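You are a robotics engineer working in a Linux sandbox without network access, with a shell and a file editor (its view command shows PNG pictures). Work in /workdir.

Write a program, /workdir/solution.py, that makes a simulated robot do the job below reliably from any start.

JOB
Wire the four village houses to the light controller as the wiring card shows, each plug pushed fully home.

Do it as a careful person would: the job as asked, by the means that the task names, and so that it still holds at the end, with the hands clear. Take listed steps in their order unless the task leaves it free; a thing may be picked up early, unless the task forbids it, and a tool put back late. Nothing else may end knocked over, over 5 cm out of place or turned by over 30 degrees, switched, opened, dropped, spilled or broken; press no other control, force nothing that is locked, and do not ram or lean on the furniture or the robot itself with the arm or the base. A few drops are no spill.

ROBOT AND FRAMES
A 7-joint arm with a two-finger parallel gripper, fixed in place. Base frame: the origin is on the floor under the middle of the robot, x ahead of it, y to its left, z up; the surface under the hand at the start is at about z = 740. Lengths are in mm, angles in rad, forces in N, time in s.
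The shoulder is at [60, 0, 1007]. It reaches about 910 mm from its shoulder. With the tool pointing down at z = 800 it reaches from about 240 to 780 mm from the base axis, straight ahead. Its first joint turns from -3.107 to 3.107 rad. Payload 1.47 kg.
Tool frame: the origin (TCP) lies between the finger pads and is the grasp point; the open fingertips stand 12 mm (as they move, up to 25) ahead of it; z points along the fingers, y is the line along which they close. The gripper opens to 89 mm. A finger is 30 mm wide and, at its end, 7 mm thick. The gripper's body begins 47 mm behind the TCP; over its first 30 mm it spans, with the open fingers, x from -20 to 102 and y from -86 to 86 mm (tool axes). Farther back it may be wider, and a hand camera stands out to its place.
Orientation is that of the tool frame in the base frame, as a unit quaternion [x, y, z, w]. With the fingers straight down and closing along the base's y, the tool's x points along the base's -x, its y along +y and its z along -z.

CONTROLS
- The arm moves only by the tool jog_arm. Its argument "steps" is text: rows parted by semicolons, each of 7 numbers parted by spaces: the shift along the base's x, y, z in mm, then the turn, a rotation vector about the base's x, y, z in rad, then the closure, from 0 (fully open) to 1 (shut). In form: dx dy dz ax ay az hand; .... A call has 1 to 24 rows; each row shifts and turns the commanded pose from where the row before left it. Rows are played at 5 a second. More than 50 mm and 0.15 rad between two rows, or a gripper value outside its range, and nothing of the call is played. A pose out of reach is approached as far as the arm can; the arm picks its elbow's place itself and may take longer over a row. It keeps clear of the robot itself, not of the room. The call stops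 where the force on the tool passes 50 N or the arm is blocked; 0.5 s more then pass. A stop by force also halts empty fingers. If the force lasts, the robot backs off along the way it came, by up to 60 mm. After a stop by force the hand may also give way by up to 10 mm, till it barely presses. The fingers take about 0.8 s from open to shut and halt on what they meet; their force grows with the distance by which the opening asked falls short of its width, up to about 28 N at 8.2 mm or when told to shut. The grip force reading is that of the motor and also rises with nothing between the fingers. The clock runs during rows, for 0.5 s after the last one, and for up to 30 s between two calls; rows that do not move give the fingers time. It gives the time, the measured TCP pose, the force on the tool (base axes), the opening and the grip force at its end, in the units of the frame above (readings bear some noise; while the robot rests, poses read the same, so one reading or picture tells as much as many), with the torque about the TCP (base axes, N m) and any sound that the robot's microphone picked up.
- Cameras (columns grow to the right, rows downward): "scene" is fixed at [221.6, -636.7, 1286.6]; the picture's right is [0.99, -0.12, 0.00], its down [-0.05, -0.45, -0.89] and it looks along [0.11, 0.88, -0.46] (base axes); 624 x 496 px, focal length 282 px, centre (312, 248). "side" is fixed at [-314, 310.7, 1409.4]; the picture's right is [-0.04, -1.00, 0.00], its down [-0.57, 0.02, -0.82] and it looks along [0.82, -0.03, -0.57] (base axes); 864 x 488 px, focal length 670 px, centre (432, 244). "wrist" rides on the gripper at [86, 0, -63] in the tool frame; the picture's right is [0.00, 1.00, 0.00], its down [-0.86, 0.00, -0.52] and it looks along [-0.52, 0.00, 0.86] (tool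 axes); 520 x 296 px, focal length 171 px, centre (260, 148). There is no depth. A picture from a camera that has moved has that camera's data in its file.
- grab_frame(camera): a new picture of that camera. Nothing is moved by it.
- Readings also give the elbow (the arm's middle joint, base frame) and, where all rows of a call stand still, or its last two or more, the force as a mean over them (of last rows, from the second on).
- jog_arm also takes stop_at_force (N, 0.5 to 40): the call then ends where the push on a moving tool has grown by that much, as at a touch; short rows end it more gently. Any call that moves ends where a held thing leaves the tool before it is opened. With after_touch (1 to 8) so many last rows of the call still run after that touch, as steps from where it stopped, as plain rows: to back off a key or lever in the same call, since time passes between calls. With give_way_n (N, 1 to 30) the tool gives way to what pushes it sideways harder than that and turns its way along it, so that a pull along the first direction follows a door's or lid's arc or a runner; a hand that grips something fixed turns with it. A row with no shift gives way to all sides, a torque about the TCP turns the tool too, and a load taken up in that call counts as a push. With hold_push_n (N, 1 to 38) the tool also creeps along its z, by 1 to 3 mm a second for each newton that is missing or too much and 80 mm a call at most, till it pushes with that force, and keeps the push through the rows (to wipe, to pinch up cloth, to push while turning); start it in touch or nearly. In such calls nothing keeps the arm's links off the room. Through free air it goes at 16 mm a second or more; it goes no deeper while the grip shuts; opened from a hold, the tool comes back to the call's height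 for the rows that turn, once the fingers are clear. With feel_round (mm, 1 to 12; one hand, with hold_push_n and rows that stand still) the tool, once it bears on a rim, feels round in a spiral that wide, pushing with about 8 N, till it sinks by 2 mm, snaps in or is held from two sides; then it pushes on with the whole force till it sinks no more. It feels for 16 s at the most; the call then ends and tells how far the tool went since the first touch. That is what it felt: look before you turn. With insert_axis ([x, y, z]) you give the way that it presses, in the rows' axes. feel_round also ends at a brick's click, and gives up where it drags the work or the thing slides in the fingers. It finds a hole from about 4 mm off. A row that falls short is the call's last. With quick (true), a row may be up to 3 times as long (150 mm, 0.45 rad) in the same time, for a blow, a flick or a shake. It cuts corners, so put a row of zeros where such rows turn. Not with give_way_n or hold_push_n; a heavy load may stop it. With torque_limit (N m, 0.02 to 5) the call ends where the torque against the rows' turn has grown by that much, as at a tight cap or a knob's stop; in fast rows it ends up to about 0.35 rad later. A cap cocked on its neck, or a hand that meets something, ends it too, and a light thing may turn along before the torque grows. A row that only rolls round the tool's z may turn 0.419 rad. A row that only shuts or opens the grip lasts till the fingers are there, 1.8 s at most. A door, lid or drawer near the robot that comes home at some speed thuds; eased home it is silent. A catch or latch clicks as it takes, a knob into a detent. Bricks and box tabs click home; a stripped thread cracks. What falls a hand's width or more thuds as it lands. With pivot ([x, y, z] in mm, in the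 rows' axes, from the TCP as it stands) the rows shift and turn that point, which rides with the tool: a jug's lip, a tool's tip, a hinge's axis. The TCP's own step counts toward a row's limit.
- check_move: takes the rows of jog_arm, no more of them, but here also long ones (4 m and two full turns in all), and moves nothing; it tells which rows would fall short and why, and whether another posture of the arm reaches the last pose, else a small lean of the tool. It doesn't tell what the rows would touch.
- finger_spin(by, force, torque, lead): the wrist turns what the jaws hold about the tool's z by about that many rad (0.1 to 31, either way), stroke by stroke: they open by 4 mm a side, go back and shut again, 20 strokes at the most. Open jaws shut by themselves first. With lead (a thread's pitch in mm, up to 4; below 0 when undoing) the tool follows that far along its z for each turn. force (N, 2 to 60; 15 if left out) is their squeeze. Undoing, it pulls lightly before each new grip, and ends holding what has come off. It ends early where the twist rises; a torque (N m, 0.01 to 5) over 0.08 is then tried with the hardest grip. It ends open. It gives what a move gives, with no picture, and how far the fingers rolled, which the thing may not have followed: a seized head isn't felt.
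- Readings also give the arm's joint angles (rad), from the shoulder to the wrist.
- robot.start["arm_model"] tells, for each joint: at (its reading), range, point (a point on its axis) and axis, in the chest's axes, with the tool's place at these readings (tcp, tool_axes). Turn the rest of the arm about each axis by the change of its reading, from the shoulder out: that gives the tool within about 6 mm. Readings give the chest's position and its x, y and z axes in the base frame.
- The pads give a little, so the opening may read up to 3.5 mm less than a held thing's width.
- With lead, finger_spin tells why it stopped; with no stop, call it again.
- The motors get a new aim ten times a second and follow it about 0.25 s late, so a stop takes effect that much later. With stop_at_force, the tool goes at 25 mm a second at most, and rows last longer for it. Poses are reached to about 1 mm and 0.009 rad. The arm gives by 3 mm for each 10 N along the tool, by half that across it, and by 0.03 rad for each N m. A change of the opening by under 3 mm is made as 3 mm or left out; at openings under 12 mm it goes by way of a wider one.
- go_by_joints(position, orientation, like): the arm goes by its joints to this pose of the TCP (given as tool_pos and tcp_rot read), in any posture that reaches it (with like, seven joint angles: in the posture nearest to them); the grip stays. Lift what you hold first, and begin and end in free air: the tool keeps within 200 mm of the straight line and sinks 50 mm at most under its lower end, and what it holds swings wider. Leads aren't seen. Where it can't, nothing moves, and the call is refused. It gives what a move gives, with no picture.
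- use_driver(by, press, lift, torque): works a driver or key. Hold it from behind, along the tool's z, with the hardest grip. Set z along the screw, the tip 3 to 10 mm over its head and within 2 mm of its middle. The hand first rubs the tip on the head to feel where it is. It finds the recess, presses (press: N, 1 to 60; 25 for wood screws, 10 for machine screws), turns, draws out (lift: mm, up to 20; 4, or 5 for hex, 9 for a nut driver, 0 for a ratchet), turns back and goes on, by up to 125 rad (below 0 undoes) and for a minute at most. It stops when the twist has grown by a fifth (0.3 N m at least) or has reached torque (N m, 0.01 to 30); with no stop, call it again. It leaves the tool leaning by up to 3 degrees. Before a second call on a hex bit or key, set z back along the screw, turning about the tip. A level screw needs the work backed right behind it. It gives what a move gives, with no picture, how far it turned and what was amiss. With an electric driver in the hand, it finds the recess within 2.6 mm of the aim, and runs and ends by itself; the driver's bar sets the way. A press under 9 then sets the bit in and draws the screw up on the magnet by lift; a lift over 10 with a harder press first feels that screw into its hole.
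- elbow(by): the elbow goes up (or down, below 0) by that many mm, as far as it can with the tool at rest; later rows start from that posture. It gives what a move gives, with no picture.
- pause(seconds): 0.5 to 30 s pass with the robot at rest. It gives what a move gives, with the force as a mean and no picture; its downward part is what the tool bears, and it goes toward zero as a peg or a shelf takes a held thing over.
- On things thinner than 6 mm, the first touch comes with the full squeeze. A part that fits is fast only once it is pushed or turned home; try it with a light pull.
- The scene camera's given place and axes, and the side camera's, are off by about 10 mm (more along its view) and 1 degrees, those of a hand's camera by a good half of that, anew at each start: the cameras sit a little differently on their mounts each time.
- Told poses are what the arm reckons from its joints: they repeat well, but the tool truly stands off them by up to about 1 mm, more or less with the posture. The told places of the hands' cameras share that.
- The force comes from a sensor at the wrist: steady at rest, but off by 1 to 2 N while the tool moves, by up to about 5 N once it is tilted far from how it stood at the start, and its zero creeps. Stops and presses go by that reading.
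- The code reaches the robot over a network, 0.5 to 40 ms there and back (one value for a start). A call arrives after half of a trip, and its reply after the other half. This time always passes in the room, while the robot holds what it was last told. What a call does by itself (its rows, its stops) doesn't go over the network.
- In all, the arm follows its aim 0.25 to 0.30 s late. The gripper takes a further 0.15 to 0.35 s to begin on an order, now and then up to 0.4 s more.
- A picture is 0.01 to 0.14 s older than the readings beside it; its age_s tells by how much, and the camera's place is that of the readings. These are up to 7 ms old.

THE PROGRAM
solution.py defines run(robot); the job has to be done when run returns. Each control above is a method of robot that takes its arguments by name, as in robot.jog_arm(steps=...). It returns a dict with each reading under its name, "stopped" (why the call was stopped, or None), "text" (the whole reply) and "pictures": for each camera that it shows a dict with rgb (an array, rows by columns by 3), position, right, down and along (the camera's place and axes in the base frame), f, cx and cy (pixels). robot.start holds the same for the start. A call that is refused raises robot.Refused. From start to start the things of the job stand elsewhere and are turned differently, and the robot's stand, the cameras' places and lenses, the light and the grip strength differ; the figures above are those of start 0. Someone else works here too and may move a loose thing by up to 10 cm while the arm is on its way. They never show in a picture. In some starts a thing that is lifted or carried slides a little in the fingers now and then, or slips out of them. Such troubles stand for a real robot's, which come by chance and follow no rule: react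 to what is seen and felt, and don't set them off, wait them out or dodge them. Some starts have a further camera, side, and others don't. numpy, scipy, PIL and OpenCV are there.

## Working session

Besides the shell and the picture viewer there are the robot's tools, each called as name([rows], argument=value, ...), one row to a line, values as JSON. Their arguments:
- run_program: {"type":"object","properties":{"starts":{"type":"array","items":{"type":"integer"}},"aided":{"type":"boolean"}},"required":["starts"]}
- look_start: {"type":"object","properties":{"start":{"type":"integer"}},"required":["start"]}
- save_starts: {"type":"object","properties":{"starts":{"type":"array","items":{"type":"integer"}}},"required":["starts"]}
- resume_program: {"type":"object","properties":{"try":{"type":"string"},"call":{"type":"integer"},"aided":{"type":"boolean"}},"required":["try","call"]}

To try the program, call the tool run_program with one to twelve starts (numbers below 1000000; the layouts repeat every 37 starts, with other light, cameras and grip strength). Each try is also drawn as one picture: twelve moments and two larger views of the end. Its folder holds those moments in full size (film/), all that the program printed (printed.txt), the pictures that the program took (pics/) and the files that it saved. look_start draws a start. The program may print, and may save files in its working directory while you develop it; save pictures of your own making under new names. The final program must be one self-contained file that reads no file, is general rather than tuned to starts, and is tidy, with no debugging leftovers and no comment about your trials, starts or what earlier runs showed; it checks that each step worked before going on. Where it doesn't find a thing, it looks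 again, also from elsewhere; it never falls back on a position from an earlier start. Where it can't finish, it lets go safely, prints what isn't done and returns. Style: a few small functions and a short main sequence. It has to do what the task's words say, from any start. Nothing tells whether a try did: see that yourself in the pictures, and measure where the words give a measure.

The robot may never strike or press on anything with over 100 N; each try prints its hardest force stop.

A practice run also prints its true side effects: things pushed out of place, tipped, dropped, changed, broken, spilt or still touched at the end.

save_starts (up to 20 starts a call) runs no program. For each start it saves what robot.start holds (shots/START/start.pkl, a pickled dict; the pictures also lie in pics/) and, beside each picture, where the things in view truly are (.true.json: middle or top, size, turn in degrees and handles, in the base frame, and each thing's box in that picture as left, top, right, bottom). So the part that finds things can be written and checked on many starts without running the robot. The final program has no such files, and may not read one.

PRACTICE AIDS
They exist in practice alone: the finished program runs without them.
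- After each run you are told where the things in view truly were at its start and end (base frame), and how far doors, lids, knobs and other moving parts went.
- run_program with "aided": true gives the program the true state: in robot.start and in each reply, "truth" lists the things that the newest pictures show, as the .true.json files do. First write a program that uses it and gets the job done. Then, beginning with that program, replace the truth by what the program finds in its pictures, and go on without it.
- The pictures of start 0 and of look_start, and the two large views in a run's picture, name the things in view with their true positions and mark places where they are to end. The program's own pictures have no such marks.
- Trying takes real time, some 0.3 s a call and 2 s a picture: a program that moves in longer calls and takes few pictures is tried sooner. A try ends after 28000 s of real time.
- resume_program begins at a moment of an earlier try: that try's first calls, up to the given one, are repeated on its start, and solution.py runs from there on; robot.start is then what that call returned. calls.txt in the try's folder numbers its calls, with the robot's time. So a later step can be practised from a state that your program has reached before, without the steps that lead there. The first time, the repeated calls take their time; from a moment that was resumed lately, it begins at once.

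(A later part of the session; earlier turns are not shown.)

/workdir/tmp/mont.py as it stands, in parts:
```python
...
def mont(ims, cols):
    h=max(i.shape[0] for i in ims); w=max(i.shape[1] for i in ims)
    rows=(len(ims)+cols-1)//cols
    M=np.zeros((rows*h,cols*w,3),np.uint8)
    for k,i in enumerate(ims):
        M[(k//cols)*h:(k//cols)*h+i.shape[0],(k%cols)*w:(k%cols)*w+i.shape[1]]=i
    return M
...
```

View /workdir/tmp/a.png

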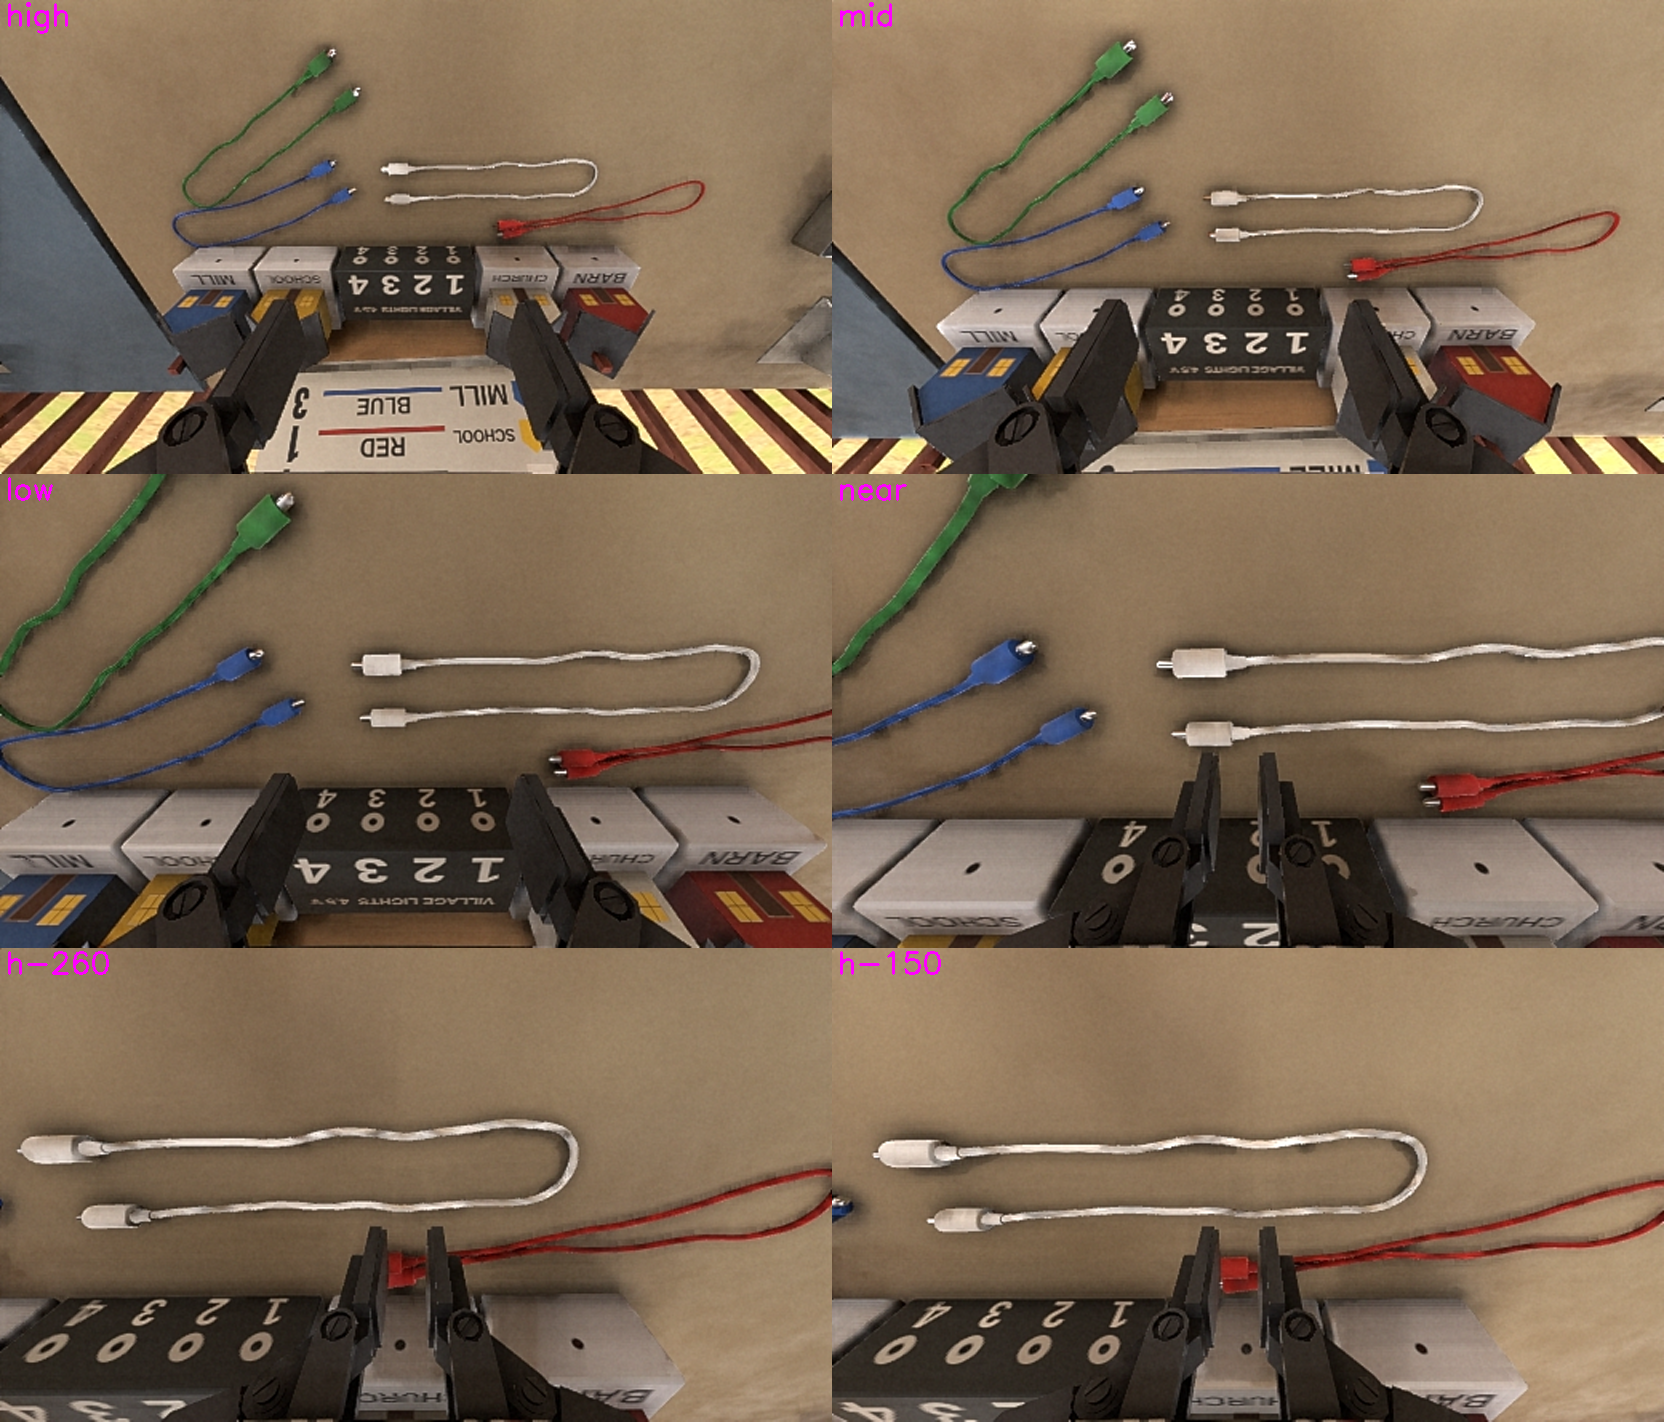

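View /workdir/tmp/b.png

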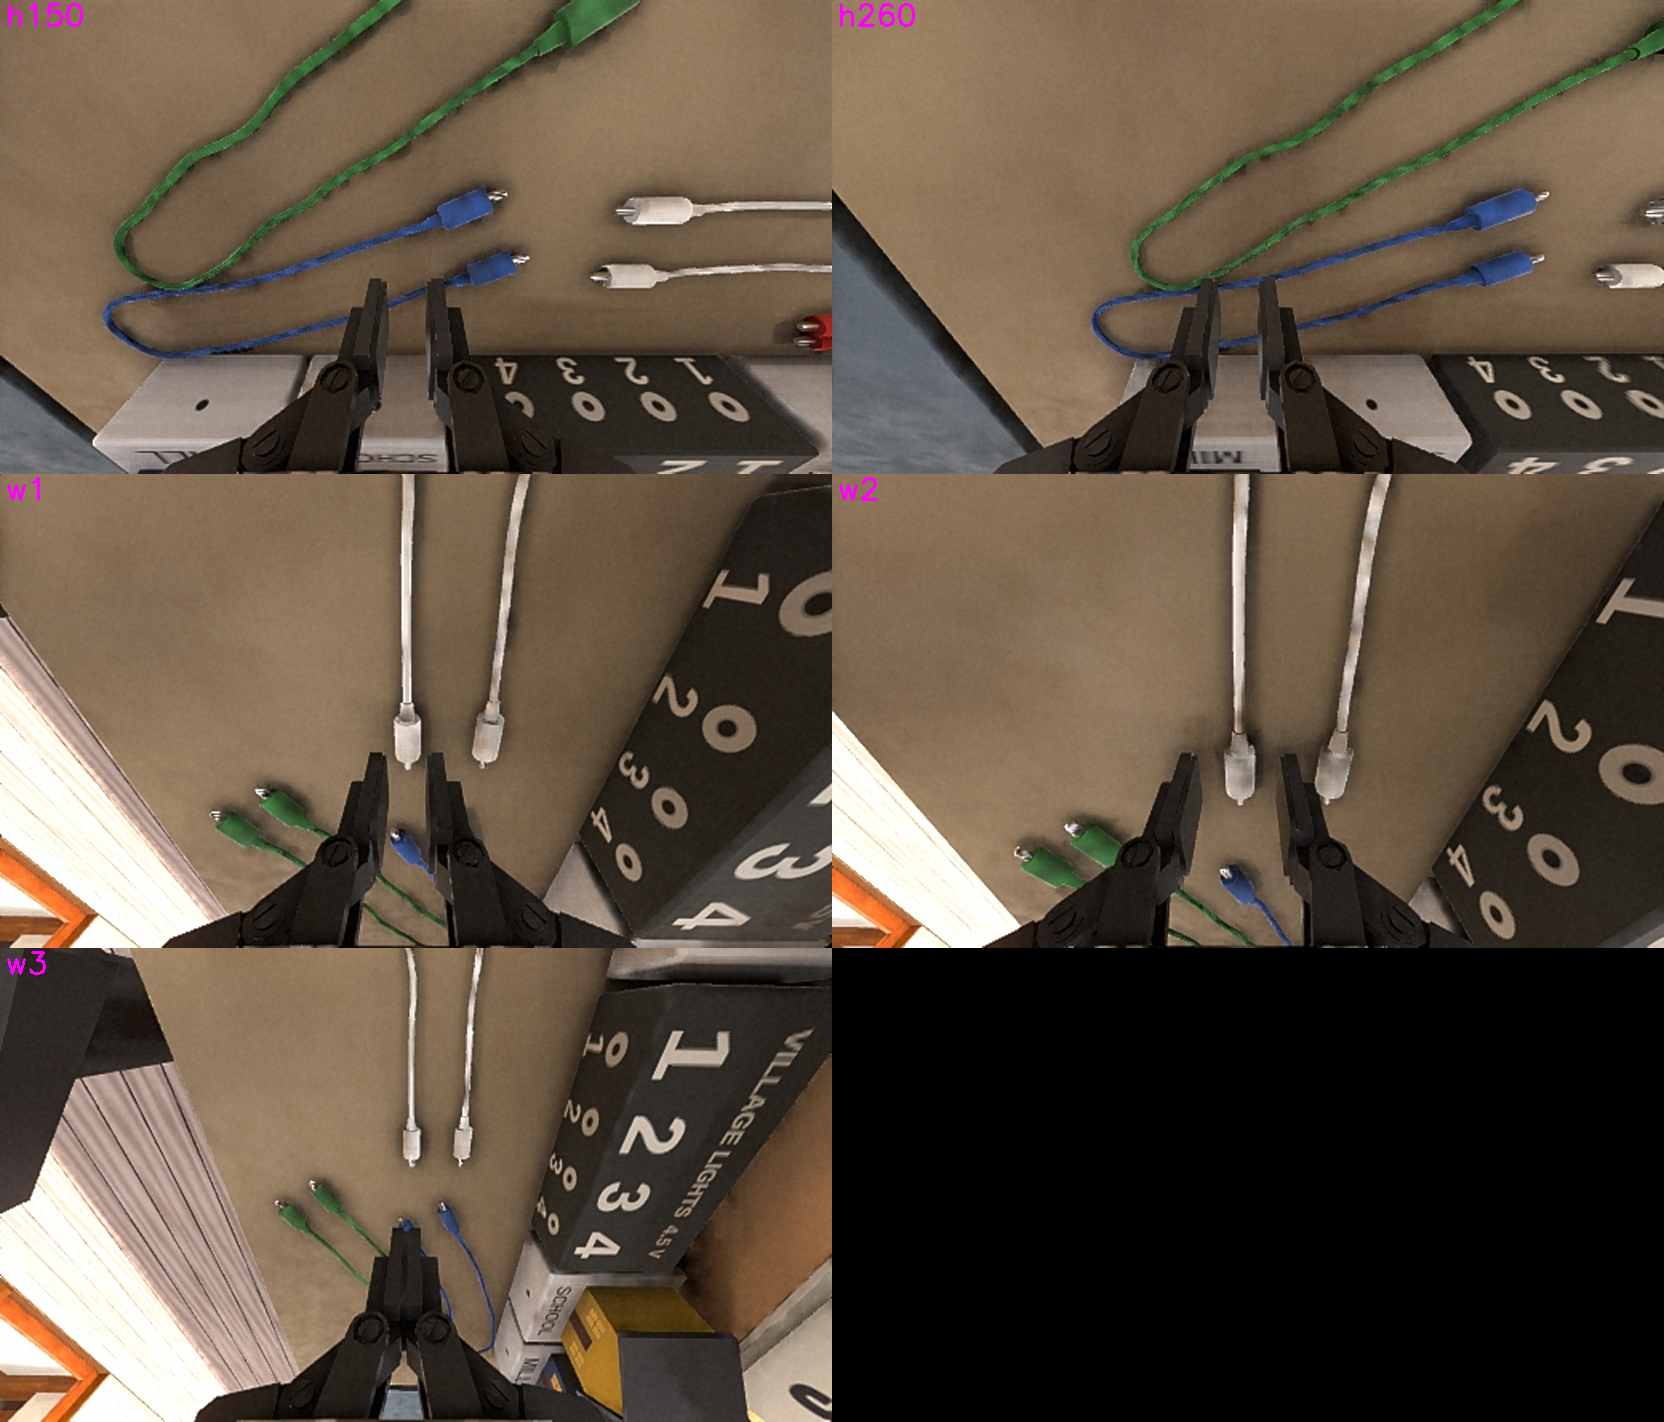

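```bash
cd /workdir; cat > tmp/kin.py <<'E'
import numpy as np, pickle
from scipy.spatial.transform import Rotation as Rot
from scipy.optimize import least_squares
class Kin:
    def __init__(s,start):
        m=start['arm_model']; s.q0=np.array(m['at']); s.lim=np.array(m['range'])
        s.pt=np.array(m['point'])+start['chest position']; s.ax=np.array(m['axis']); s.ax/=np.linalg.norm(s.ax,axis=1)[:,None]
        s.tcp=np.array(m['tcp'])+start['chest position']; s.R0=np.array(m['tool_axes']).T
    def fk(s,q):
        R=np.eye(3); t=np.zeros(3); P=[];A=[]
        for i in range(7):
            P.append(R@s.pt[i]+t); A.append(R@s.ax[i])
            Ri=Rot.from_rotvec(s.ax[i]*(q[i]-s.q0[i])).as_matrix()
            t=t+R@(s.pt[i]-Ri@s.pt[i]); R=R@Ri
        return R@s.tcp+t,R@s.R0,np.array(P),np.array(A)
def ori(yaw,tilt=0):
    a=np.array([np.cos(yaw),np.sin(yaw),0]); up=np.array([0,0,1.])
    z=-up*np.cos(tilt)+a*np.sin(tilt); x=-a*np.cos(tilt)-up*np.sin(tilt)
    return np.c_[x,np.cross(z,x),z]
if __name__=='__main__':
    np.set_printoptions(precision=2,suppress=True,linewidth=200)
    st=pickle.load(open('shots/0/start.pkl','rb')); K=Kin(st)
    L=pickle.load(open('runs/003_start0/log.pkl','rb'))
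    for tag,r,l in L:
        p,R,P,A=K.fk(l['joint angles']); print(tag,p-l['tool_pos'],Rot.from_matrix(R@Rot.from_quat(l['tcp_rot']).as_matrix().T).as_rotvec()*1000,P[3],l['elbow'])
    print(K.fk(np.zeros(7)))
    for r in (300,400,500,600,700,750):
      for tilt in (0,0.25):
        q=np.array([0,0,0,1.5,0,1.5,np.pi]); out=[]
        for j3 in (0,.3,.6,.9,1.2,1.5):
            def f(x):
                qq=np.insert(x,2,j3); p,R,_,_=K.fk(qq)
                return np.r_[p-[r,0,780],300*Rot.from_matrix(R@ori(0,tilt).T).as_rotvec()]
            o=least_squares(f,np.delete(q,2)); q=np.insert(o.x,2,j3)
            print(r,tilt,q,round(o.cost,1),K.fk(q)[2][3])
E
python3 tmp/kin.py; for s in $(seq 0 36); do python3 -c "
import pickle; d=pickle.load(open('shots/$s/start.pkl','rb')); print($s,d['joint angles'],d['pictures']['scene']['position'],d['pictures']['side']['position'])"; done
```

```text
high [-0.56 -0.06 -0.31] [ 1.11 -0.1   0.89] [ 111.73  -13.17 1299.7 ] [112.0, -13.0, 1299.8]
mid [-0.21  0.02  0.  ] [-0.32  0.95 -0.63] [ 119.      1.28 1298.62] [118.8, 1.1, 1299.0]
low [-0.12  0.05  0.28] [-0.78 -0.25 -0.47] [ 230.84  -15.04 1250.14] [231.0, -15.1, 1250.1]
near [-0.27 -0.23 -0.37] [-1.54  0.88 -1.07] [ 285.92  -18.38 1199.78] [286.0, -18.0, 1199.8]
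near [-0.27 -0.23 -0.37] [-1.54  0.88 -1.07] [ 285.92  -18.38 1199.78] [286.0, -18.0, 1199.8]
h-260 [-0.12  0.18 -0.09] [ 0.63 -0.83  0.89] [ 348.23   28.56 1075.37] [348.0, 29.0, 1076.0]
h-150 [ 0.01 -0.35 -0.13] [-1.1  -0.21 -0.89] [ 348.8    17.34 1076.71] [349.0, 18.1, 1077.1]
h150 [ 0.11 -0.05  0.03] [ 0.19 -0.9   0.41] [ 318.41 -133.91 1069.16] [318.1, -134.2, 1069.0]
h260 [ 0.2  -0.71 -0.43] [-0.76 -0.77 -2.12] [ 313.08 -146.62 1061.98] [313.2, -146.1, 1061.9]
w1 [ 0.2   0.27 -0.06] [-0.66 -1.08  1.26] [ 322.63 -106.86 1097.38] [323.0, -107.2, 1097.0]
w2 [0.24 0.53 0.07] [ 1.36 -0.11 -1.31] [ 325.55 -107.67 1087.35] [325.0, -108.0, 1087.1]
w2 [0.24 0.53 0.07] [ 1.36 -0.11 -1.31] [ 325.55 -107.67 1087.35] [325.0, -108.0, 1087.1]
w2 [0.24 0.53 0.07] [ 1.36 -0.11 -1.31] [ 325.55 -107.67 1087.35] [325.0, -108.0, 1087.1]
w3 [ 0.2   0.24 -0.08] [-0.32 -1.74  1.63] [ 307.55 -107.64 1132.24] [308.1, -107.8, 1132.0]
(array([ -41.17,   -0.15, 1889.07]), array([[-1., -0., -0.],
       [ 0., -1., -0.],
       [-0., -0.,  1.]]), array([[  60.  ,    0.  , 1006.9 ],
       [  60.  ,    0.  , 1006.9 ],
       [  60.01,   -0.05, 1299.93],
       [ 112.51,   -0.01, 1299.85],
       [  34.95,    0.04, 1642.28],
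       [  34.95,    0.04, 1642.28],
       [ -41.08,   -0.05, 1739.27]]), array([[ 0.,  0.,  1.],
       [ 0.,  1.,  0.],
       [ 0., -0.,  1.],
       [ 0.,  1.,  0.],
       [-0.,  0.,  1.],
       [ 0.,  1.,  0.],
       [-0., -0.,  1.]]))
300 0 [-0.   -0.37  0.    3.05 -0.    0.46  3.14] 0.0 [   2.09    0.01 1298.83]
300 0 [-0.22 -0.38  0.3   3.05  0.24  0.47  2.98] 0.0 [   1.91   28.88 1297.36]
300 0 [-0.45 -0.42  0.6   3.03  0.49  0.51  2.82] 0.0 [   1.09   60.92 1292.2 ]
300 0 [-0.68 -0.5   0.9   3.01  0.74  0.59  2.65] 0.0 [  -1.3   102.04 1279.67]
300 0 [-0.92 -0.71  1.2   2.97  1.03  0.78  2.45] 0.0 [  -8.12  169.52 1241.84]
300 0 [-1.17 -1.83  1.5   2.92  1.56  1.84  2.2 ] 0.0 [ -1.99 282.34 936.1 ]
300 0.25 [-0.   -0.5   0.    3.26  0.    0.13  3.14] 0.0 [ -34.18    0.02 1289.22]
300 0.25 [-0.05 -0.49  0.3   3.24  0.57  0.15  2.83] 0.0 [ -31.65   19.89 1289.35]
300 0.25 [-0.2  -0.49  0.6   3.19  0.98  0.21  2.57] 0.0 [ -31.06   48.69 1286.03]
300 0.25 [-0.42 -0.56  0.9   3.16  1.24  0.34  2.4 ] 0.0 [ -39.79   90.04 1272.43]
300 0.25 [-0.66 -0.79  1.2   3.13  1.45  0.6   2.3 ] 0.0 [ -63.84  156.93 1227.37]
300 0.25 [-0.8  -1.38  1.5   3.13  1.69  1.21  2.3 ] 0.0 [-101.53  242.61 1067.08]
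400 0 [-0.   -0.03  0.    2.72 -0.    0.45  3.14] 0.0 [ 104.91   -0.01 1301.11]
400 0 [-0.3  -0.03  0.3   2.72  0.02  0.45  3.13] 0.0 [ 104.91    2.48 1301.1 ]
400 0 [-0.59 -0.03  0.6   2.72  0.04  0.45  3.11] 0.0 [ 104.9     5.47 1301.06]
400 0 [-0.89 -0.04  0.9   2.72  0.07  0.45  3.09] 0.0 [ 104.89    9.98 1300.94]
400 0 [-1.17 -0.07  1.2   2.71  0.14  0.46  3.04] 0.0 [ 104.84   19.52 1300.47]
400 0 [-1.43 -0.2   1.5   2.7   0.43  0.49  2.83] 0.0 [ 104.12   60.69 1294.9 ]
400 0.25 [-0.   -0.08  0.    2.92  0.    0.06  3.14] 0.0 [  87.78   -0.01 1303.22]
400 0.25 [-0.25 -0.09  0.3   2.91  0.2   0.06  3.  ] 0.0 [  87.94    8.94 1303.07]
400 0.25 [-0.5  -0.09  0.6   2.91  0.38  0.07  2.87] 0.0 [  88.32   18.32 1302.6 ]
400 0.25 [-0.75 -0.11  0.9   2.89  0.57  0.09  2.73] 0.0 [  88.73   29.41 1301.66]
400 0.25 [-1.01 -0.15  1.2   2.86  0.79  0.12  2.57] 0.0 [  88.69   46.11 1299.51]
400 0.25 [-1.25 -0.31  1.5   2.81  1.17  0.26  2.29] 0.0 [  82.79   98.44 1286.83]
500 0 [-0.    0.24  0.    2.36  0.    0.55  3.14] 0.0 [ 180.04   -0.01 1279.24]
500 0 [-0.31  0.25  0.3   2.36 -0.14  0.55  3.24] 0.0 [ 179.96  -21.96 1278.38]
500 0 [-0.62  0.29  0.6   2.35 -0.31  0.57  3.36] 0.0 [ 179.66  -48.56 1275.04]
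500 0 [-0.92  0.39  0.9   2.33 -0.54  0.63  3.53] 0.0 [ 178.77  -88.6  1265.  ]
500 0 [-1.2   0.65  1.2   2.29 -0.9   0.81  3.77] 0.0 [ 175.87 -161.98 1228.05]
500 0 [-1.35  1.25  1.5   2.24 -1.36  1.32  4.  ] 0.0 [ 172.39 -260.69 1096.24]
500 0.25 [-0.    0.17  0.    2.57  0.    0.15  3.14] 0.0 [ 161.95   -0.01 1286.51]
500 0.25 [-0.35  0.18  0.3   2.57 -0.26  0.15  3.34] 0.0 [ 161.92  -20.18 1285.79]
500 0.25 [-0.69  0.22  0.6   2.55 -0.55  0.19  3.56] 0.0 [ 161.6   -45.2  1282.96]
500 0.25 [-1.02  0.32  0.9   2.51 -0.87  0.27  3.79] 0.0 [ 159.62  -83.57 1274.6 ]
500 0.25 [-1.31  0.57  1.2   2.46 -1.23  0.5   4.02] 0.0 [ 151.36 -155.09 1243.91]
500 0.25 [-1.5   1.27  1.5   2.44 -1.64  1.15  4.12] 0.0 [ 131.24 -276.97 1089.28]
600 0 [-0.    0.49  0.    1.95  0.    0.7   3.14] 0.0 [ 245.08   -0.01 1239.97]
600 0 [-0.28  0.52  0.3   1.95 -0.23  0.71  3.29] 0.0 [ 244.94  -37.36 1237.07]
600 0 [-0.55  0.59  0.6   1.93 -0.47  0.76  3.46] 0.0 [ 244.48  -79.26 1226.58]
600 0 [-0.8   0.74  0.9   1.91 -0.75  0.88  3.63] 0.0 [ 243.53 -130.03 1201.79]
600 0 [-0.99  1.    1.2   1.87 -1.08  1.1   3.79] 0.0 [ 242.31 -187.93 1148.38]
600 0 [-1.08  1.4   1.5   1.85 -1.42  1.46  3.9 ] 0.0 [ 243.05 -229.8  1054.39]
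600 0.25 [-0.    0.41  0.    2.2   0.    0.29  3.14] 0.0 [ 223.96   -0.01 1255.28]
600 0.25 [-0.32  0.43  0.3   2.19 -0.36  0.31  3.4 ] 0.0 [ 223.61  -38.69 1252.48]
600 0.25 [-0.63  0.5   0.6   2.16 -0.7   0.39  3.65] 0.0 [ 222.18  -81.85 1242.63]
600 0.25 [-0.9   0.65  0.9   2.12 -1.02  0.54  3.85] 0.0 [ 218.58 -135.04 1219.47]
600 0.25 [-1.12  0.94  1.2   2.08 -1.34  0.81  3.98] 0.0 [ 211.82 -201.72 1164.48]
600 0.25 [-1.24  1.43  1.5   2.08 -1.67  1.28  4.01] 0.0 [ 204.75 -257.32 1044.41]
700 0 [0.   0.79 0.   1.44 0.   0.91 3.14] 0.0 [ 305.7    -0.01 1174.85]
700 0 [-0.22  0.82  0.3   1.43 -0.27  0.93  3.29] 0.0 [ 305.66  -39.22 1170.26]
700 0 [-0.42  0.9   0.6   1.41 -0.55  1.    3.44] 0.0 [ 305.6   -78.6  1155.49]
700 0 [-0.59  1.04  0.9   1.39 -0.84  1.12  3.57] 0.0 [ 305.6  -116.42 1128.14]
700 0 [-0.71  1.23  1.2   1.36 -1.15  1.3   3.67] 0.0 [ 305.99 -147.37 1086.54]
700 0 [-0.76  1.47  1.5   1.35 -1.45  1.53  3.72] 0.0 [ 307.19 -163.61 1033.38]
700 0.25 [0.   0.66 0.   1.76 0.   0.47 3.14] 0.0 [ 280.98   -0.01 1206.26]
700 0.25 [-0.27  0.69  0.3   1.75 -0.37  0.5   3.38] 0.0 [ 280.59  -45.56 1201.43]
700 0.25 [-0.52  0.78  0.6   1.72 -0.71  0.6   3.59] 0.0 [ 279.27  -92.18 1185.78]
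700 0.25 [-0.73  0.93  0.9   1.68 -1.04  0.76  3.75] 0.0 [ 276.83 -139.82 1155.24]
700 0.25 [-0.88  1.17  1.2   1.66 -1.35  1.    3.85] 0.0 [ 273.63 -183.62 1102.9 ]
700 0.25 [-0.96  1.49  1.5   1.66 -1.66  1.3   3.86] 0.0 [ 271.12 -208.91 1025.78]
750 0 [-0.    1.01  0.    1.06  0.    1.08  3.14] 0.0 [ 335.45   -0.01 1119.62]
750 0 [-0.17  1.03  0.3   1.05 -0.29  1.1   3.27] 0.0 [ 335.51  -30.31 1115.29]
750 0 [-0.31  1.1   0.6   1.03 -0.58  1.16  3.38] 0.0 [ 335.75  -58.43 1102.41]
750 0 [-0.43  1.2   0.9   1.01 -0.87  1.27  3.48] 0.0 [ 336.18  -81.85 1081.71]
750 0 [-0.51  1.34  1.2   0.99 -1.17  1.4   3.54] 0.0 [ 336.84  -98.07 1054.99]
750 0 [-0.54  1.5   1.5   0.98 -1.47  1.55  3.57] 0.0 [ 337.72 -105.46 1024.84]
750 0.25 [0.   0.81 0.   1.49 0.   0.59 3.14] 0.0 [ 308.42   -0.01 1170.8 ]
750 0.25 [-0.24  0.84  0.3   1.48 -0.36  0.62  3.35] 0.0 [ 308.11  -43.46 1165.42]
750 0.25 [-0.45  0.92  0.6   1.45 -0.7   0.71  3.53] 0.0 [ 307.17  -85.74 1148.78]
750 0.25 [-0.62  1.07  0.9   1.42 -1.03  0.86  3.67] 0.0 [ 305.63 -124.81 1119.44]
750 0.25 [-0.74  1.27  1.2   1.4  -1.34  1.07  3.75] 0.0 [ 303.82 -156.16 1075.75]
750 0.25 [-0.79  1.52  1.5   1.39 -1.65  1.31  3.76] 0.0 [ 302.43 -172.19 1019.21]
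0 [0.948, -0.51, -0.286, 2.093, -0.138, 1.541, -2.442] [ 221.6 -636.7 1286.6] [-314.   310.7 1409.4]
1 [1.276, -0.159, 0.016, 2.004, 0.003, 1.297, -1.85] [ 397.   497.2 1438.9] [ 644.9 -198.8 1600.5]
2 [-0.634, -0.518, 0.318, 2.107, 0.155, 1.531, 2.78] [ 226.6 -636.5 1291.6] [  35.3  464.1 1615.8]
3 [1.285, -0.546, -0.677, 2.225, -0.34, 1.37, -2.388] [  52.9 -640.5 1442.1] [  13.  -603.7 1550.2]
4 [0.983, -0.019, 0.038, 1.923, 0.0, 1.237, -2.122] [ 223.  -637.8 1285.2] [ 513.4 -166.7 1624.4]
5 [-1.716, -0.782, 0.927, 2.035, 0.6, 1.63, 2.225] [  58.6  639.3 1287.3] [  14.  -576.7 1533.8]
6 [1.126, -0.218, -0.014, 2.049, -0.003, 1.311, -2.03] [ 400.5  642.2 1280.5] [ 727.9 -322.5 1457.6]
7 [1.365, -0.262, 0.014, 2.089, 0.003, 1.314, -1.766] [  54.   641.3 1281.9] [ 599.6 -636.3 1710.3]
8 [-2.037, -0.988, 1.225, 1.773, 0.922, 1.737, 2.313] [  54.3  640.9 1282.2] [ -24.6  559.  1626.7]
9 [0.855, -0.166, 0.014, 2.105, 0.0, 1.203, -2.276] [ 400.4 -639.1 1443. ] [ 643.  -463.7 1340.3]
10 [1.056, -0.108, 0.021, 1.979, 0.002, 1.271, -2.065] [ 396.7 -637.1 1446.4] [ 554.3 -334.  1372.7]
11 [1.197, -0.649, -0.621, 2.157, -0.36, 1.539, -2.452] [ 401.6 -636.9 1446. ] [ -83.1  480.1 1559. ]
12 [1.204, -0.129, 0.017, 1.838, 0.003, 1.433, -1.922] [ 396.  -635.9 1289.8] [-287.4  684.5 1341.6]
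13 [-0.745, -0.278, 0.408, 2.009, 0.112, 1.391, 2.772] [  61.9  493.7 1279.6] [-228.3  380.9 1385.1]
14 [1.475, -0.967, -0.787, 2.039, -0.648, 1.834, -2.379] [  52.5  491.1 1441.6] [-189.8  486.1 1450.5]
15 [1.138, -0.278, -0.546, 2.091, -0.148, 1.293, -2.494] [ 403.1  639.7 1282.9] [  -2.2  645.3 1497. ]
16 [1.503, -0.712, -1.068, 2.094, -0.614, 1.466, -2.506] [  57.4  492.7 1282.5] [ 786.2 -374.5 1369.3]
17 [-1.101, -0.204, 0.0, 1.897, 0.0, 1.449, 2.04] [ 397.4 -643.7 1440. ] [  44.7  389.9 1913.9]
18 [1.353, -0.265, 0.016, 2.03, 0.005, 1.379, -1.772] [ 397.   643.2 1440.4] [ 803.6 -114.7 1637.8]
19 [1.035, -0.45, -0.433, 2.255, -0.192, 1.306, -2.456] [  58.4  642.5 1283.4] [-268.9  704.2 1795. ]
20 [1.456, -0.684, -1.145, 2.03, -0.62, 1.463, -2.651] [  55.3  493.3 1281.1] [-304.1  487.9 1437.6]
21 [1.312, -0.859, -0.712, 2.157, -0.522, 1.686, -2.412] [  55.7  640.5 1283.2] [ 747.4 -721.4 1522.1]
22 [0.815, 0.059, 0.021, 1.56, -0.002, 1.52, -2.306] [ 227.1 -638.7 1446.4] [ 583.7 -583.3 1348.7]
23 [1.351, -0.459, -0.01, 2.187, -0.005, 1.414, -1.799] [ 402.3 -636.4 1447.2] [ 322.3 -514.1 1361.8]
24 [1.4, -0.766, -0.731, 2.1, -0.483, 1.653, -2.358] [  56.5  641.7 1442.8] [-492.5  478.4 1641. ]
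25 [-1.656, -0.824, 0.932, 2.014, 0.634, 1.672, 2.302] [ 225.1  494.5 1440.4] [-101.3  496.8 1538.7]
26 [1.333, -0.806, -0.745, 2.07, -0.517, 1.707, -2.454] [ 227.5  495.3 1441.2] [-275.6  245.7 1340.3]
27 [-1.742, -0.997, 0.759, 2.091, 0.642, 1.833, 2.066] [  56.  -491.2 1282.8] [ 214.3  474.2 1546.6]
28 [1.192, -0.848, -0.763, 2.039, -0.557, 1.758, -2.625] [ 229.1 -643.9 1283.1] [   5.8 -608.1 1584. ]
29 [1.581, -0.023, 0.003, 1.813, 0.0, 1.351, -1.557] [ 394.6  496.2 1279.9] [ 675.5  120.1 1610.5]
30 [1.548, -0.709, -0.932, 2.14, -0.552, 1.489, -2.34] [ 220.8  493.7 1439.8] [-311.   425.7 1423.2]
31 [0.733, 0.031, 0.03, 1.759, 0.0, 1.349, -2.377] [  57.7 -488.9 1446.9] [ 654.7 -376.2 1554.6]
32 [1.346, -0.414, 0.021, 2.152, 0.007, 1.407, -1.778] [ 399.3 -638.6 1443.6] [ 615.5 -695.6 1712.1]
33 [0.923, -0.239, -0.333, 2.037, -0.08, 1.332, -2.524] [  53.9  642.5 1441. ] [ 714.2 -658.3 1587.3]
34 [0.668, 0.026, 0.037, 1.815, 0.0, 1.302, -2.435] [ 227.3 -491.4 1283.5] [-516.6  594.  1620. ]
35 [1.222, -0.604, -0.576, 2.089, -0.314, 1.578, -2.412] [ 221.7  639.1 1283.2] [ 658.4 -519.7 1352.4]
36 [-0.89, -0.204, -0.058, 1.848, -0.01, 1.499, 2.196] [ 225.3  488.4 1285.2] [   9.5  494.3 1391.9]
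```

View /workdir/runs/003_start0/film.png

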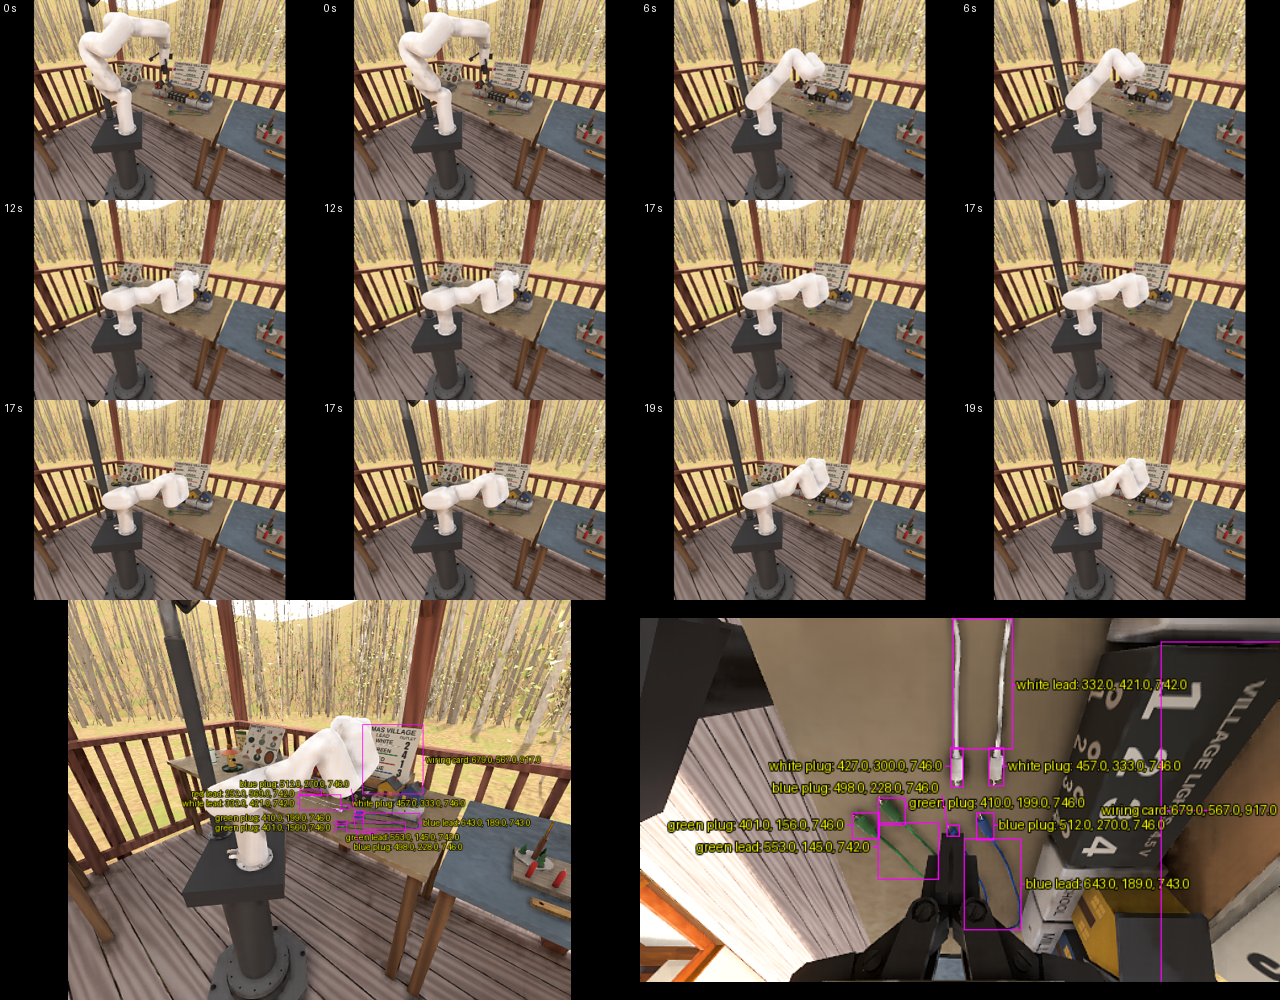

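```bash
cd /workdir; cat > tmp/ba0.py <<'E'
import numpy as np, pickle, cv2
from scipy.spatial.transform import Rotation as Rot
from scipy.optimize import least_squares
np.set_printoptions(precision=2,suppress=True,linewidth=200)
L=pickle.load(open('runs/003_start0/log.pkl','rb'))
V={t:(r['pictures']['wrist'],l) for t,r,l in L if 'wrist' in r['pictures']}
for t,(p,l) in V.items():
    Rt=Rot.from_quat(l['tcp_rot']).as_matrix(); Rc=np.c_[p['right'],p['down'],p['along']]
    print(t,Rt.T@(p['position']-l['tool_pos']),Rot.from_matrix(Rt.T@Rc).as_rotvec()*57.3,p['age_s'])
# names: B C 1 2 3 4 S M
obs={'high':{'4':(360,260),'3':(391,260),'2':(421,260),'1':(452,260),'M':(224,260),'S':(298,260),'C':(515,260),'B':(589,260)},
'mid':{'4':(1178-832,310),'3':(1216-832,310),'2':(1255-832,310),'1':(1293-832,310),'M':(1005-832,311),'S':(1099-832,310),'B':(1466-832,310)},
'low':{'4':(317,348),'3':(372,348),'2':(428,348),'1':(483,348),'M':(69,348),'S':(202,348),'C':(597,348),'B':(731,347)},
'near':{'4':(1117-832,395),'S':(972-832,394),'C':(1482-832,393)},
'h-260':{'4':(45,400),'3':(116,400),'2':(187,399),'1':(256,398),'C':(400,397),'B':(578,396)},
'h-150':{'4':(897-832,402),'3':(967-832,402),'2':(1036-832,401),'1':(1106-832,401),'C':(1246-832,400),'B':(1422-832,399)},
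'h150':{'M':(202,405),'3':(588,405),'2':(657,405),'1':(728,406)},
'h260':{'S':(1372-832,405),'4':(1513-832,405),'3':(1582-832,405)},
'w1':{'2':(729,728-474),'3':(668,807-474),'4':(628,862-474)},
'w2':{'2':(1636-832,773-474),'3':(1553-832,859-474),'4':(1498-832,916-474)},
'w3':{'1':(615,1048-948),'2':(588,1122-948),'3':(569,1178-948),'4':(552,1224-948),'S':(527,1293-948)}}
names='BC1234SM'
def cam(p,x):
    Rc=np.c_[p['right'],p['down'],p['along']]
    return p['position']+Rc@x[:3],Rc@Rot.from_rotvec(x[3:6]/1000).as_matrix()
def proj(p,x,X):
    c,R=cam(p,x); q=(X-c)@R
    return q[...,:2]/q[...,2:]*p['f']+[p['cx'],p['cy']]
def pts(x):
    u=np.array([np.cos(x[8]),np.sin(x[8]),0]); n=np.array([-u[1],u[0],0])
    us=np.r_[x[9:12],-x[12],x[12],x[13:16]]
    nn=np.array([x[17],x[17],0,0,0,0,x[17],x[17]]); zz=x[16]+np.array([x[18],x[18],0,0,0,0,x[18],x[18]])
    return np.array([x[6],x[7],0])+us[:,None]*u+nn[:,None]*n+zz[:,None]*[0,0,1],u,n
O=[(t,names.index(k),np.array(v)/1.6) for t,d in obs.items() for k,v in d.items()]
def res(x):
    X=pts(x)[0]
    return np.r_[np.concatenate([proj(V[t][0],x,X[i])-v for t,i,v in O]),x[:3]/5*.3,x[3:6]/10*.3]
x=np.r_[np.zeros(6),485,385,-.78,-250,-145,-60,20,60,145,250,780,0,0]
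o=least_squares(res,x); x=o.x; print(x,np.sqrt(np.mean(o.fun**2)))
def rect(p,x,c,u,half,s):
    g=np.arange(-half,half+1e-6,s); X=c+g[None,:,None]*u+g[:,None,None]*np.array([0,0,-1.])
    m=(proj(p,x,X)-.5).astype(np.float32)
    return cv2.remap(p['rgb'],m[...,0],m[...,1],cv2.INTER_CUBIC)
for it in range(3):
    X,u,n=pts(x); O2=[]; tiles=[]
    for t,i,v in O:
        ring=2<=i<6
        im=rect(V[t][0],x,X[i],u,14,.25); tiles.append(im)
        h=11 if ring else 7
        g=np.arange(-h,h+1e-6,.25); r=np.hypot(g[:,None],g[None,:])
        T=((r>3.5)&(r<8.5)) if ring else r>3
        T=cv2.GaussianBlur(T.astype(np.float32),(0,0),3)
        S=cv2.matchTemplate(im.astype(np.float32).mean(2),T,cv2.TM_CCOEFF_NORMED)
        S=cv2.resize(S,None,fx=5,fy=5,interpolation=cv2.INTER_CUBIC)
        j,k=np.unravel_index(S.argmax(),S.shape); d=(np.array([k,j])-(S.shape[0]-1)/2)*.05
        O2.append((t,i,proj(V[t][0],x,X[i]+d[0]*u-[0,0,d[1]])))
    O=O2; o=least_squares(res,x,loss='soft_l1',f_scale=.3); x=o.x; print(x,np.sqrt(np.mean(o.fun**2)))
for (t,i,v),r in zip(O,o.fun.reshape(-1,2)): print(t,names[i],v,r)
print(np.sqrt(np.diag(np.linalg.inv(o.jac.T@o.jac)))*.2)
import sys; sys.path.insert(0,'tmp'); from mont import mont
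cv2.imwrite('tmp/a.png',mont(tiles,12)[:,:,::-1])
pickle.dump(x,open('tmp/x0.pkl','wb'))
E
python3 tmp/ba0.py
```

```text
high [ 85.45   0.3  -63.58] [-24.49 -24.52  87.61] 0.037
mid [ 85.     0.43 -63.68] [-24.33 -24.45  87.65] 0.038
low [ 84.95   0.38 -63.56] [-24.4  -24.47  87.62] 0.033
near [ 85.12   0.07 -63.36] [-24.36 -24.47  87.63] 0.035
h-260 [ 85.2    0.06 -63.42] [-24.39 -24.6   87.54] 0.052
h-150 [ 85.     0.29 -63.48] [-24.38 -24.51  87.62] 0.054
h150 [ 85.24   0.1  -63.67] [-24.42 -24.46  87.55] 0.043
h260 [ 85.07   0.5  -63.53] [-24.37 -24.52  87.6 ] 0.045
w1 [ 86.35   0.93 -63.75] [-24.44 -24.4   87.58] 0.043
w2 [ 86.38   1.12 -63.76] [-24.4  -24.36  87.71] 0.03
w3 [ 86.4    1.25 -63.79] [-24.49 -24.37  87.53] 0.053
[   3.69   -3.62   -4.43    4.26    4.26   -4.81  509.92  397.5    -0.79 -276.4  -163.04  -69.16   22.9    69.15  162.7   275.16  776.9    -0.62   -0.03] 0.9436717851397879
[   4.01   -3.48   -5.14    2.55    2.1    -3.62  510.12  397.04   -0.79 -278.21 -163.27  -69.28   23.01   69.03  162.67  277.71  777.69   -0.06    0.01] 0.3116427995489291
[   4.04   -3.45   -5.16    2.63    2.06   -3.57  510.1   397.06   -0.79 -278.24 -163.26  -69.26   23.03   69.04  162.67  277.72  777.72   -0.05    0.02] 0.3086365070803223
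[   4.05   -3.56   -5.      2.58    2.     -3.56  510.11  397.05   -0.79 -278.2  -163.29  -69.28   23.02   69.02  162.68  277.72  777.53   -0.07    0.03] 0.3099379237828655
high 4 [224.98 162.63] [-0.14 -0.01]
high 3 [244.49 162.5 ] [-0.17  0.02]
high 2 [263.95 162.38] [-0.13  0.05]
high 1 [283.42 162.26] [0.   0.07]
high M [136.66 162.85] [-0.13  0.2 ]
high S [185.3  162.68] [-0.11  0.12]
high C [323.31 161.91] [-0.01  0.2 ]
high B [371.88 161.72] [0.19 0.15]
mid 4 [215.54 193.73] [-0.36 -0.04]
mid 3 [240.15 193.65] [-0.34 -0.04]
mid 2 [264.72 193.56] [-0.23 -0.04]
mid 1 [289.49 193.47] [-0.16 -0.04]
mid M [103.87 194.19] [-0.17 -0.12]
mid S [165.2  193.98] [-0.12 -0.12]
mid B [401.78 192.97] [0.02 0.05]
low 4 [198.77 217.56] [-0.5   0.07]
low 3 [233.11 217.46] [-0.48 -0.03]
low 2 [267.52 217.27] [-0.47 -0.03]
low 1 [301.94 217.08] [-0.27 -0.03]
low M [ 43.   218.41] [-0.2   0.07]
low S [128.73 217.93] [-0.33  0.07]
low C [372.35 216.58] [-0.15  0.06]
low B [458.59 216.1 ] [-0.    0.06]
near 4 [178.93 246.29] [-0.    0.15]
near S [ 88.   246.46] [ 0.26 -0.04]
near C [405.94 246.36] [0.07 0.1 ]
h-260 4 [ 29.83 249.8 ] [ 0.22 -0.05]
h-260 3 [ 73.27 249.39] [-0.08  0.05]
h-260 2 [116.6  249.18] [-0.03 -0.05]
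h-260 1 [160.38 248.86] [-0.02 -0.05]
h-260 C [250.11 248.06] [-0.13  0.1 ]
h-260 B [361.12 247.4 ] [-0.4  -0.05]
h-150 4 [ 39.91 250.8 ] [ 0.4  -0.05]
h-150 3 [ 83.34 250.77] [ 0.19 -0.1 ]
h-150 2 [126.66 250.69] [ 0.18 -0.1 ]
h-150 1 [170.22 250.6 ] [ 0.24 -0.1 ]
h-150 C [259.13 250.43] [ 0.21 -0.1 ]
h-150 B [368.28 250.42] [ 0.19 -0.29]
h150 M [126.44 253.07] [0.61 0.06]
h150 3 [367.64 253.7 ] [0.2 0.1]
h150 2 [411.35 253.83] [0.39 0.1 ]
h150 1 [455.25 253.95] [0.73 0.11]
h260 S [337.23 252.81] [ 0.07 -0.13]
h260 4 [425.19 252.63] [-0.16 -0.14]
h260 3 [468.11 252.49] [ 0.05 -0.09]
w1 2 [454.16 159.08] [0.17 0.07]
w1 3 [417.72 208.46] [ 0.06 -0.08]
w1 4 [392.38 242.38] [0.14 0.02]
w2 2 [500.01 186.97] [2.55 0.3 ]
w2 3 [449.62 240.71] [-0.11 -0.18]
w2 4 [415.14 275.28] [-0.01 -0.23]
w3 1 [385.02  63.5 ] [-0.5   0.09]
w3 2 [368.66 108.9 ] [-0.43  0.14]
w3 3 [355.93 144.26] [-0.34  0.02]
w3 4 [345.77 172.51] [-0.3   0.01]
w3 S [330.11 215.71] [-0.13 -0.07]
[0.17 2.42 4.02 0.56 0.54 0.5  0.14 0.11 0.   0.23 0.17 0.14 0.06 0.12 0.17 0.32 4.71 0.18 0.11]
```

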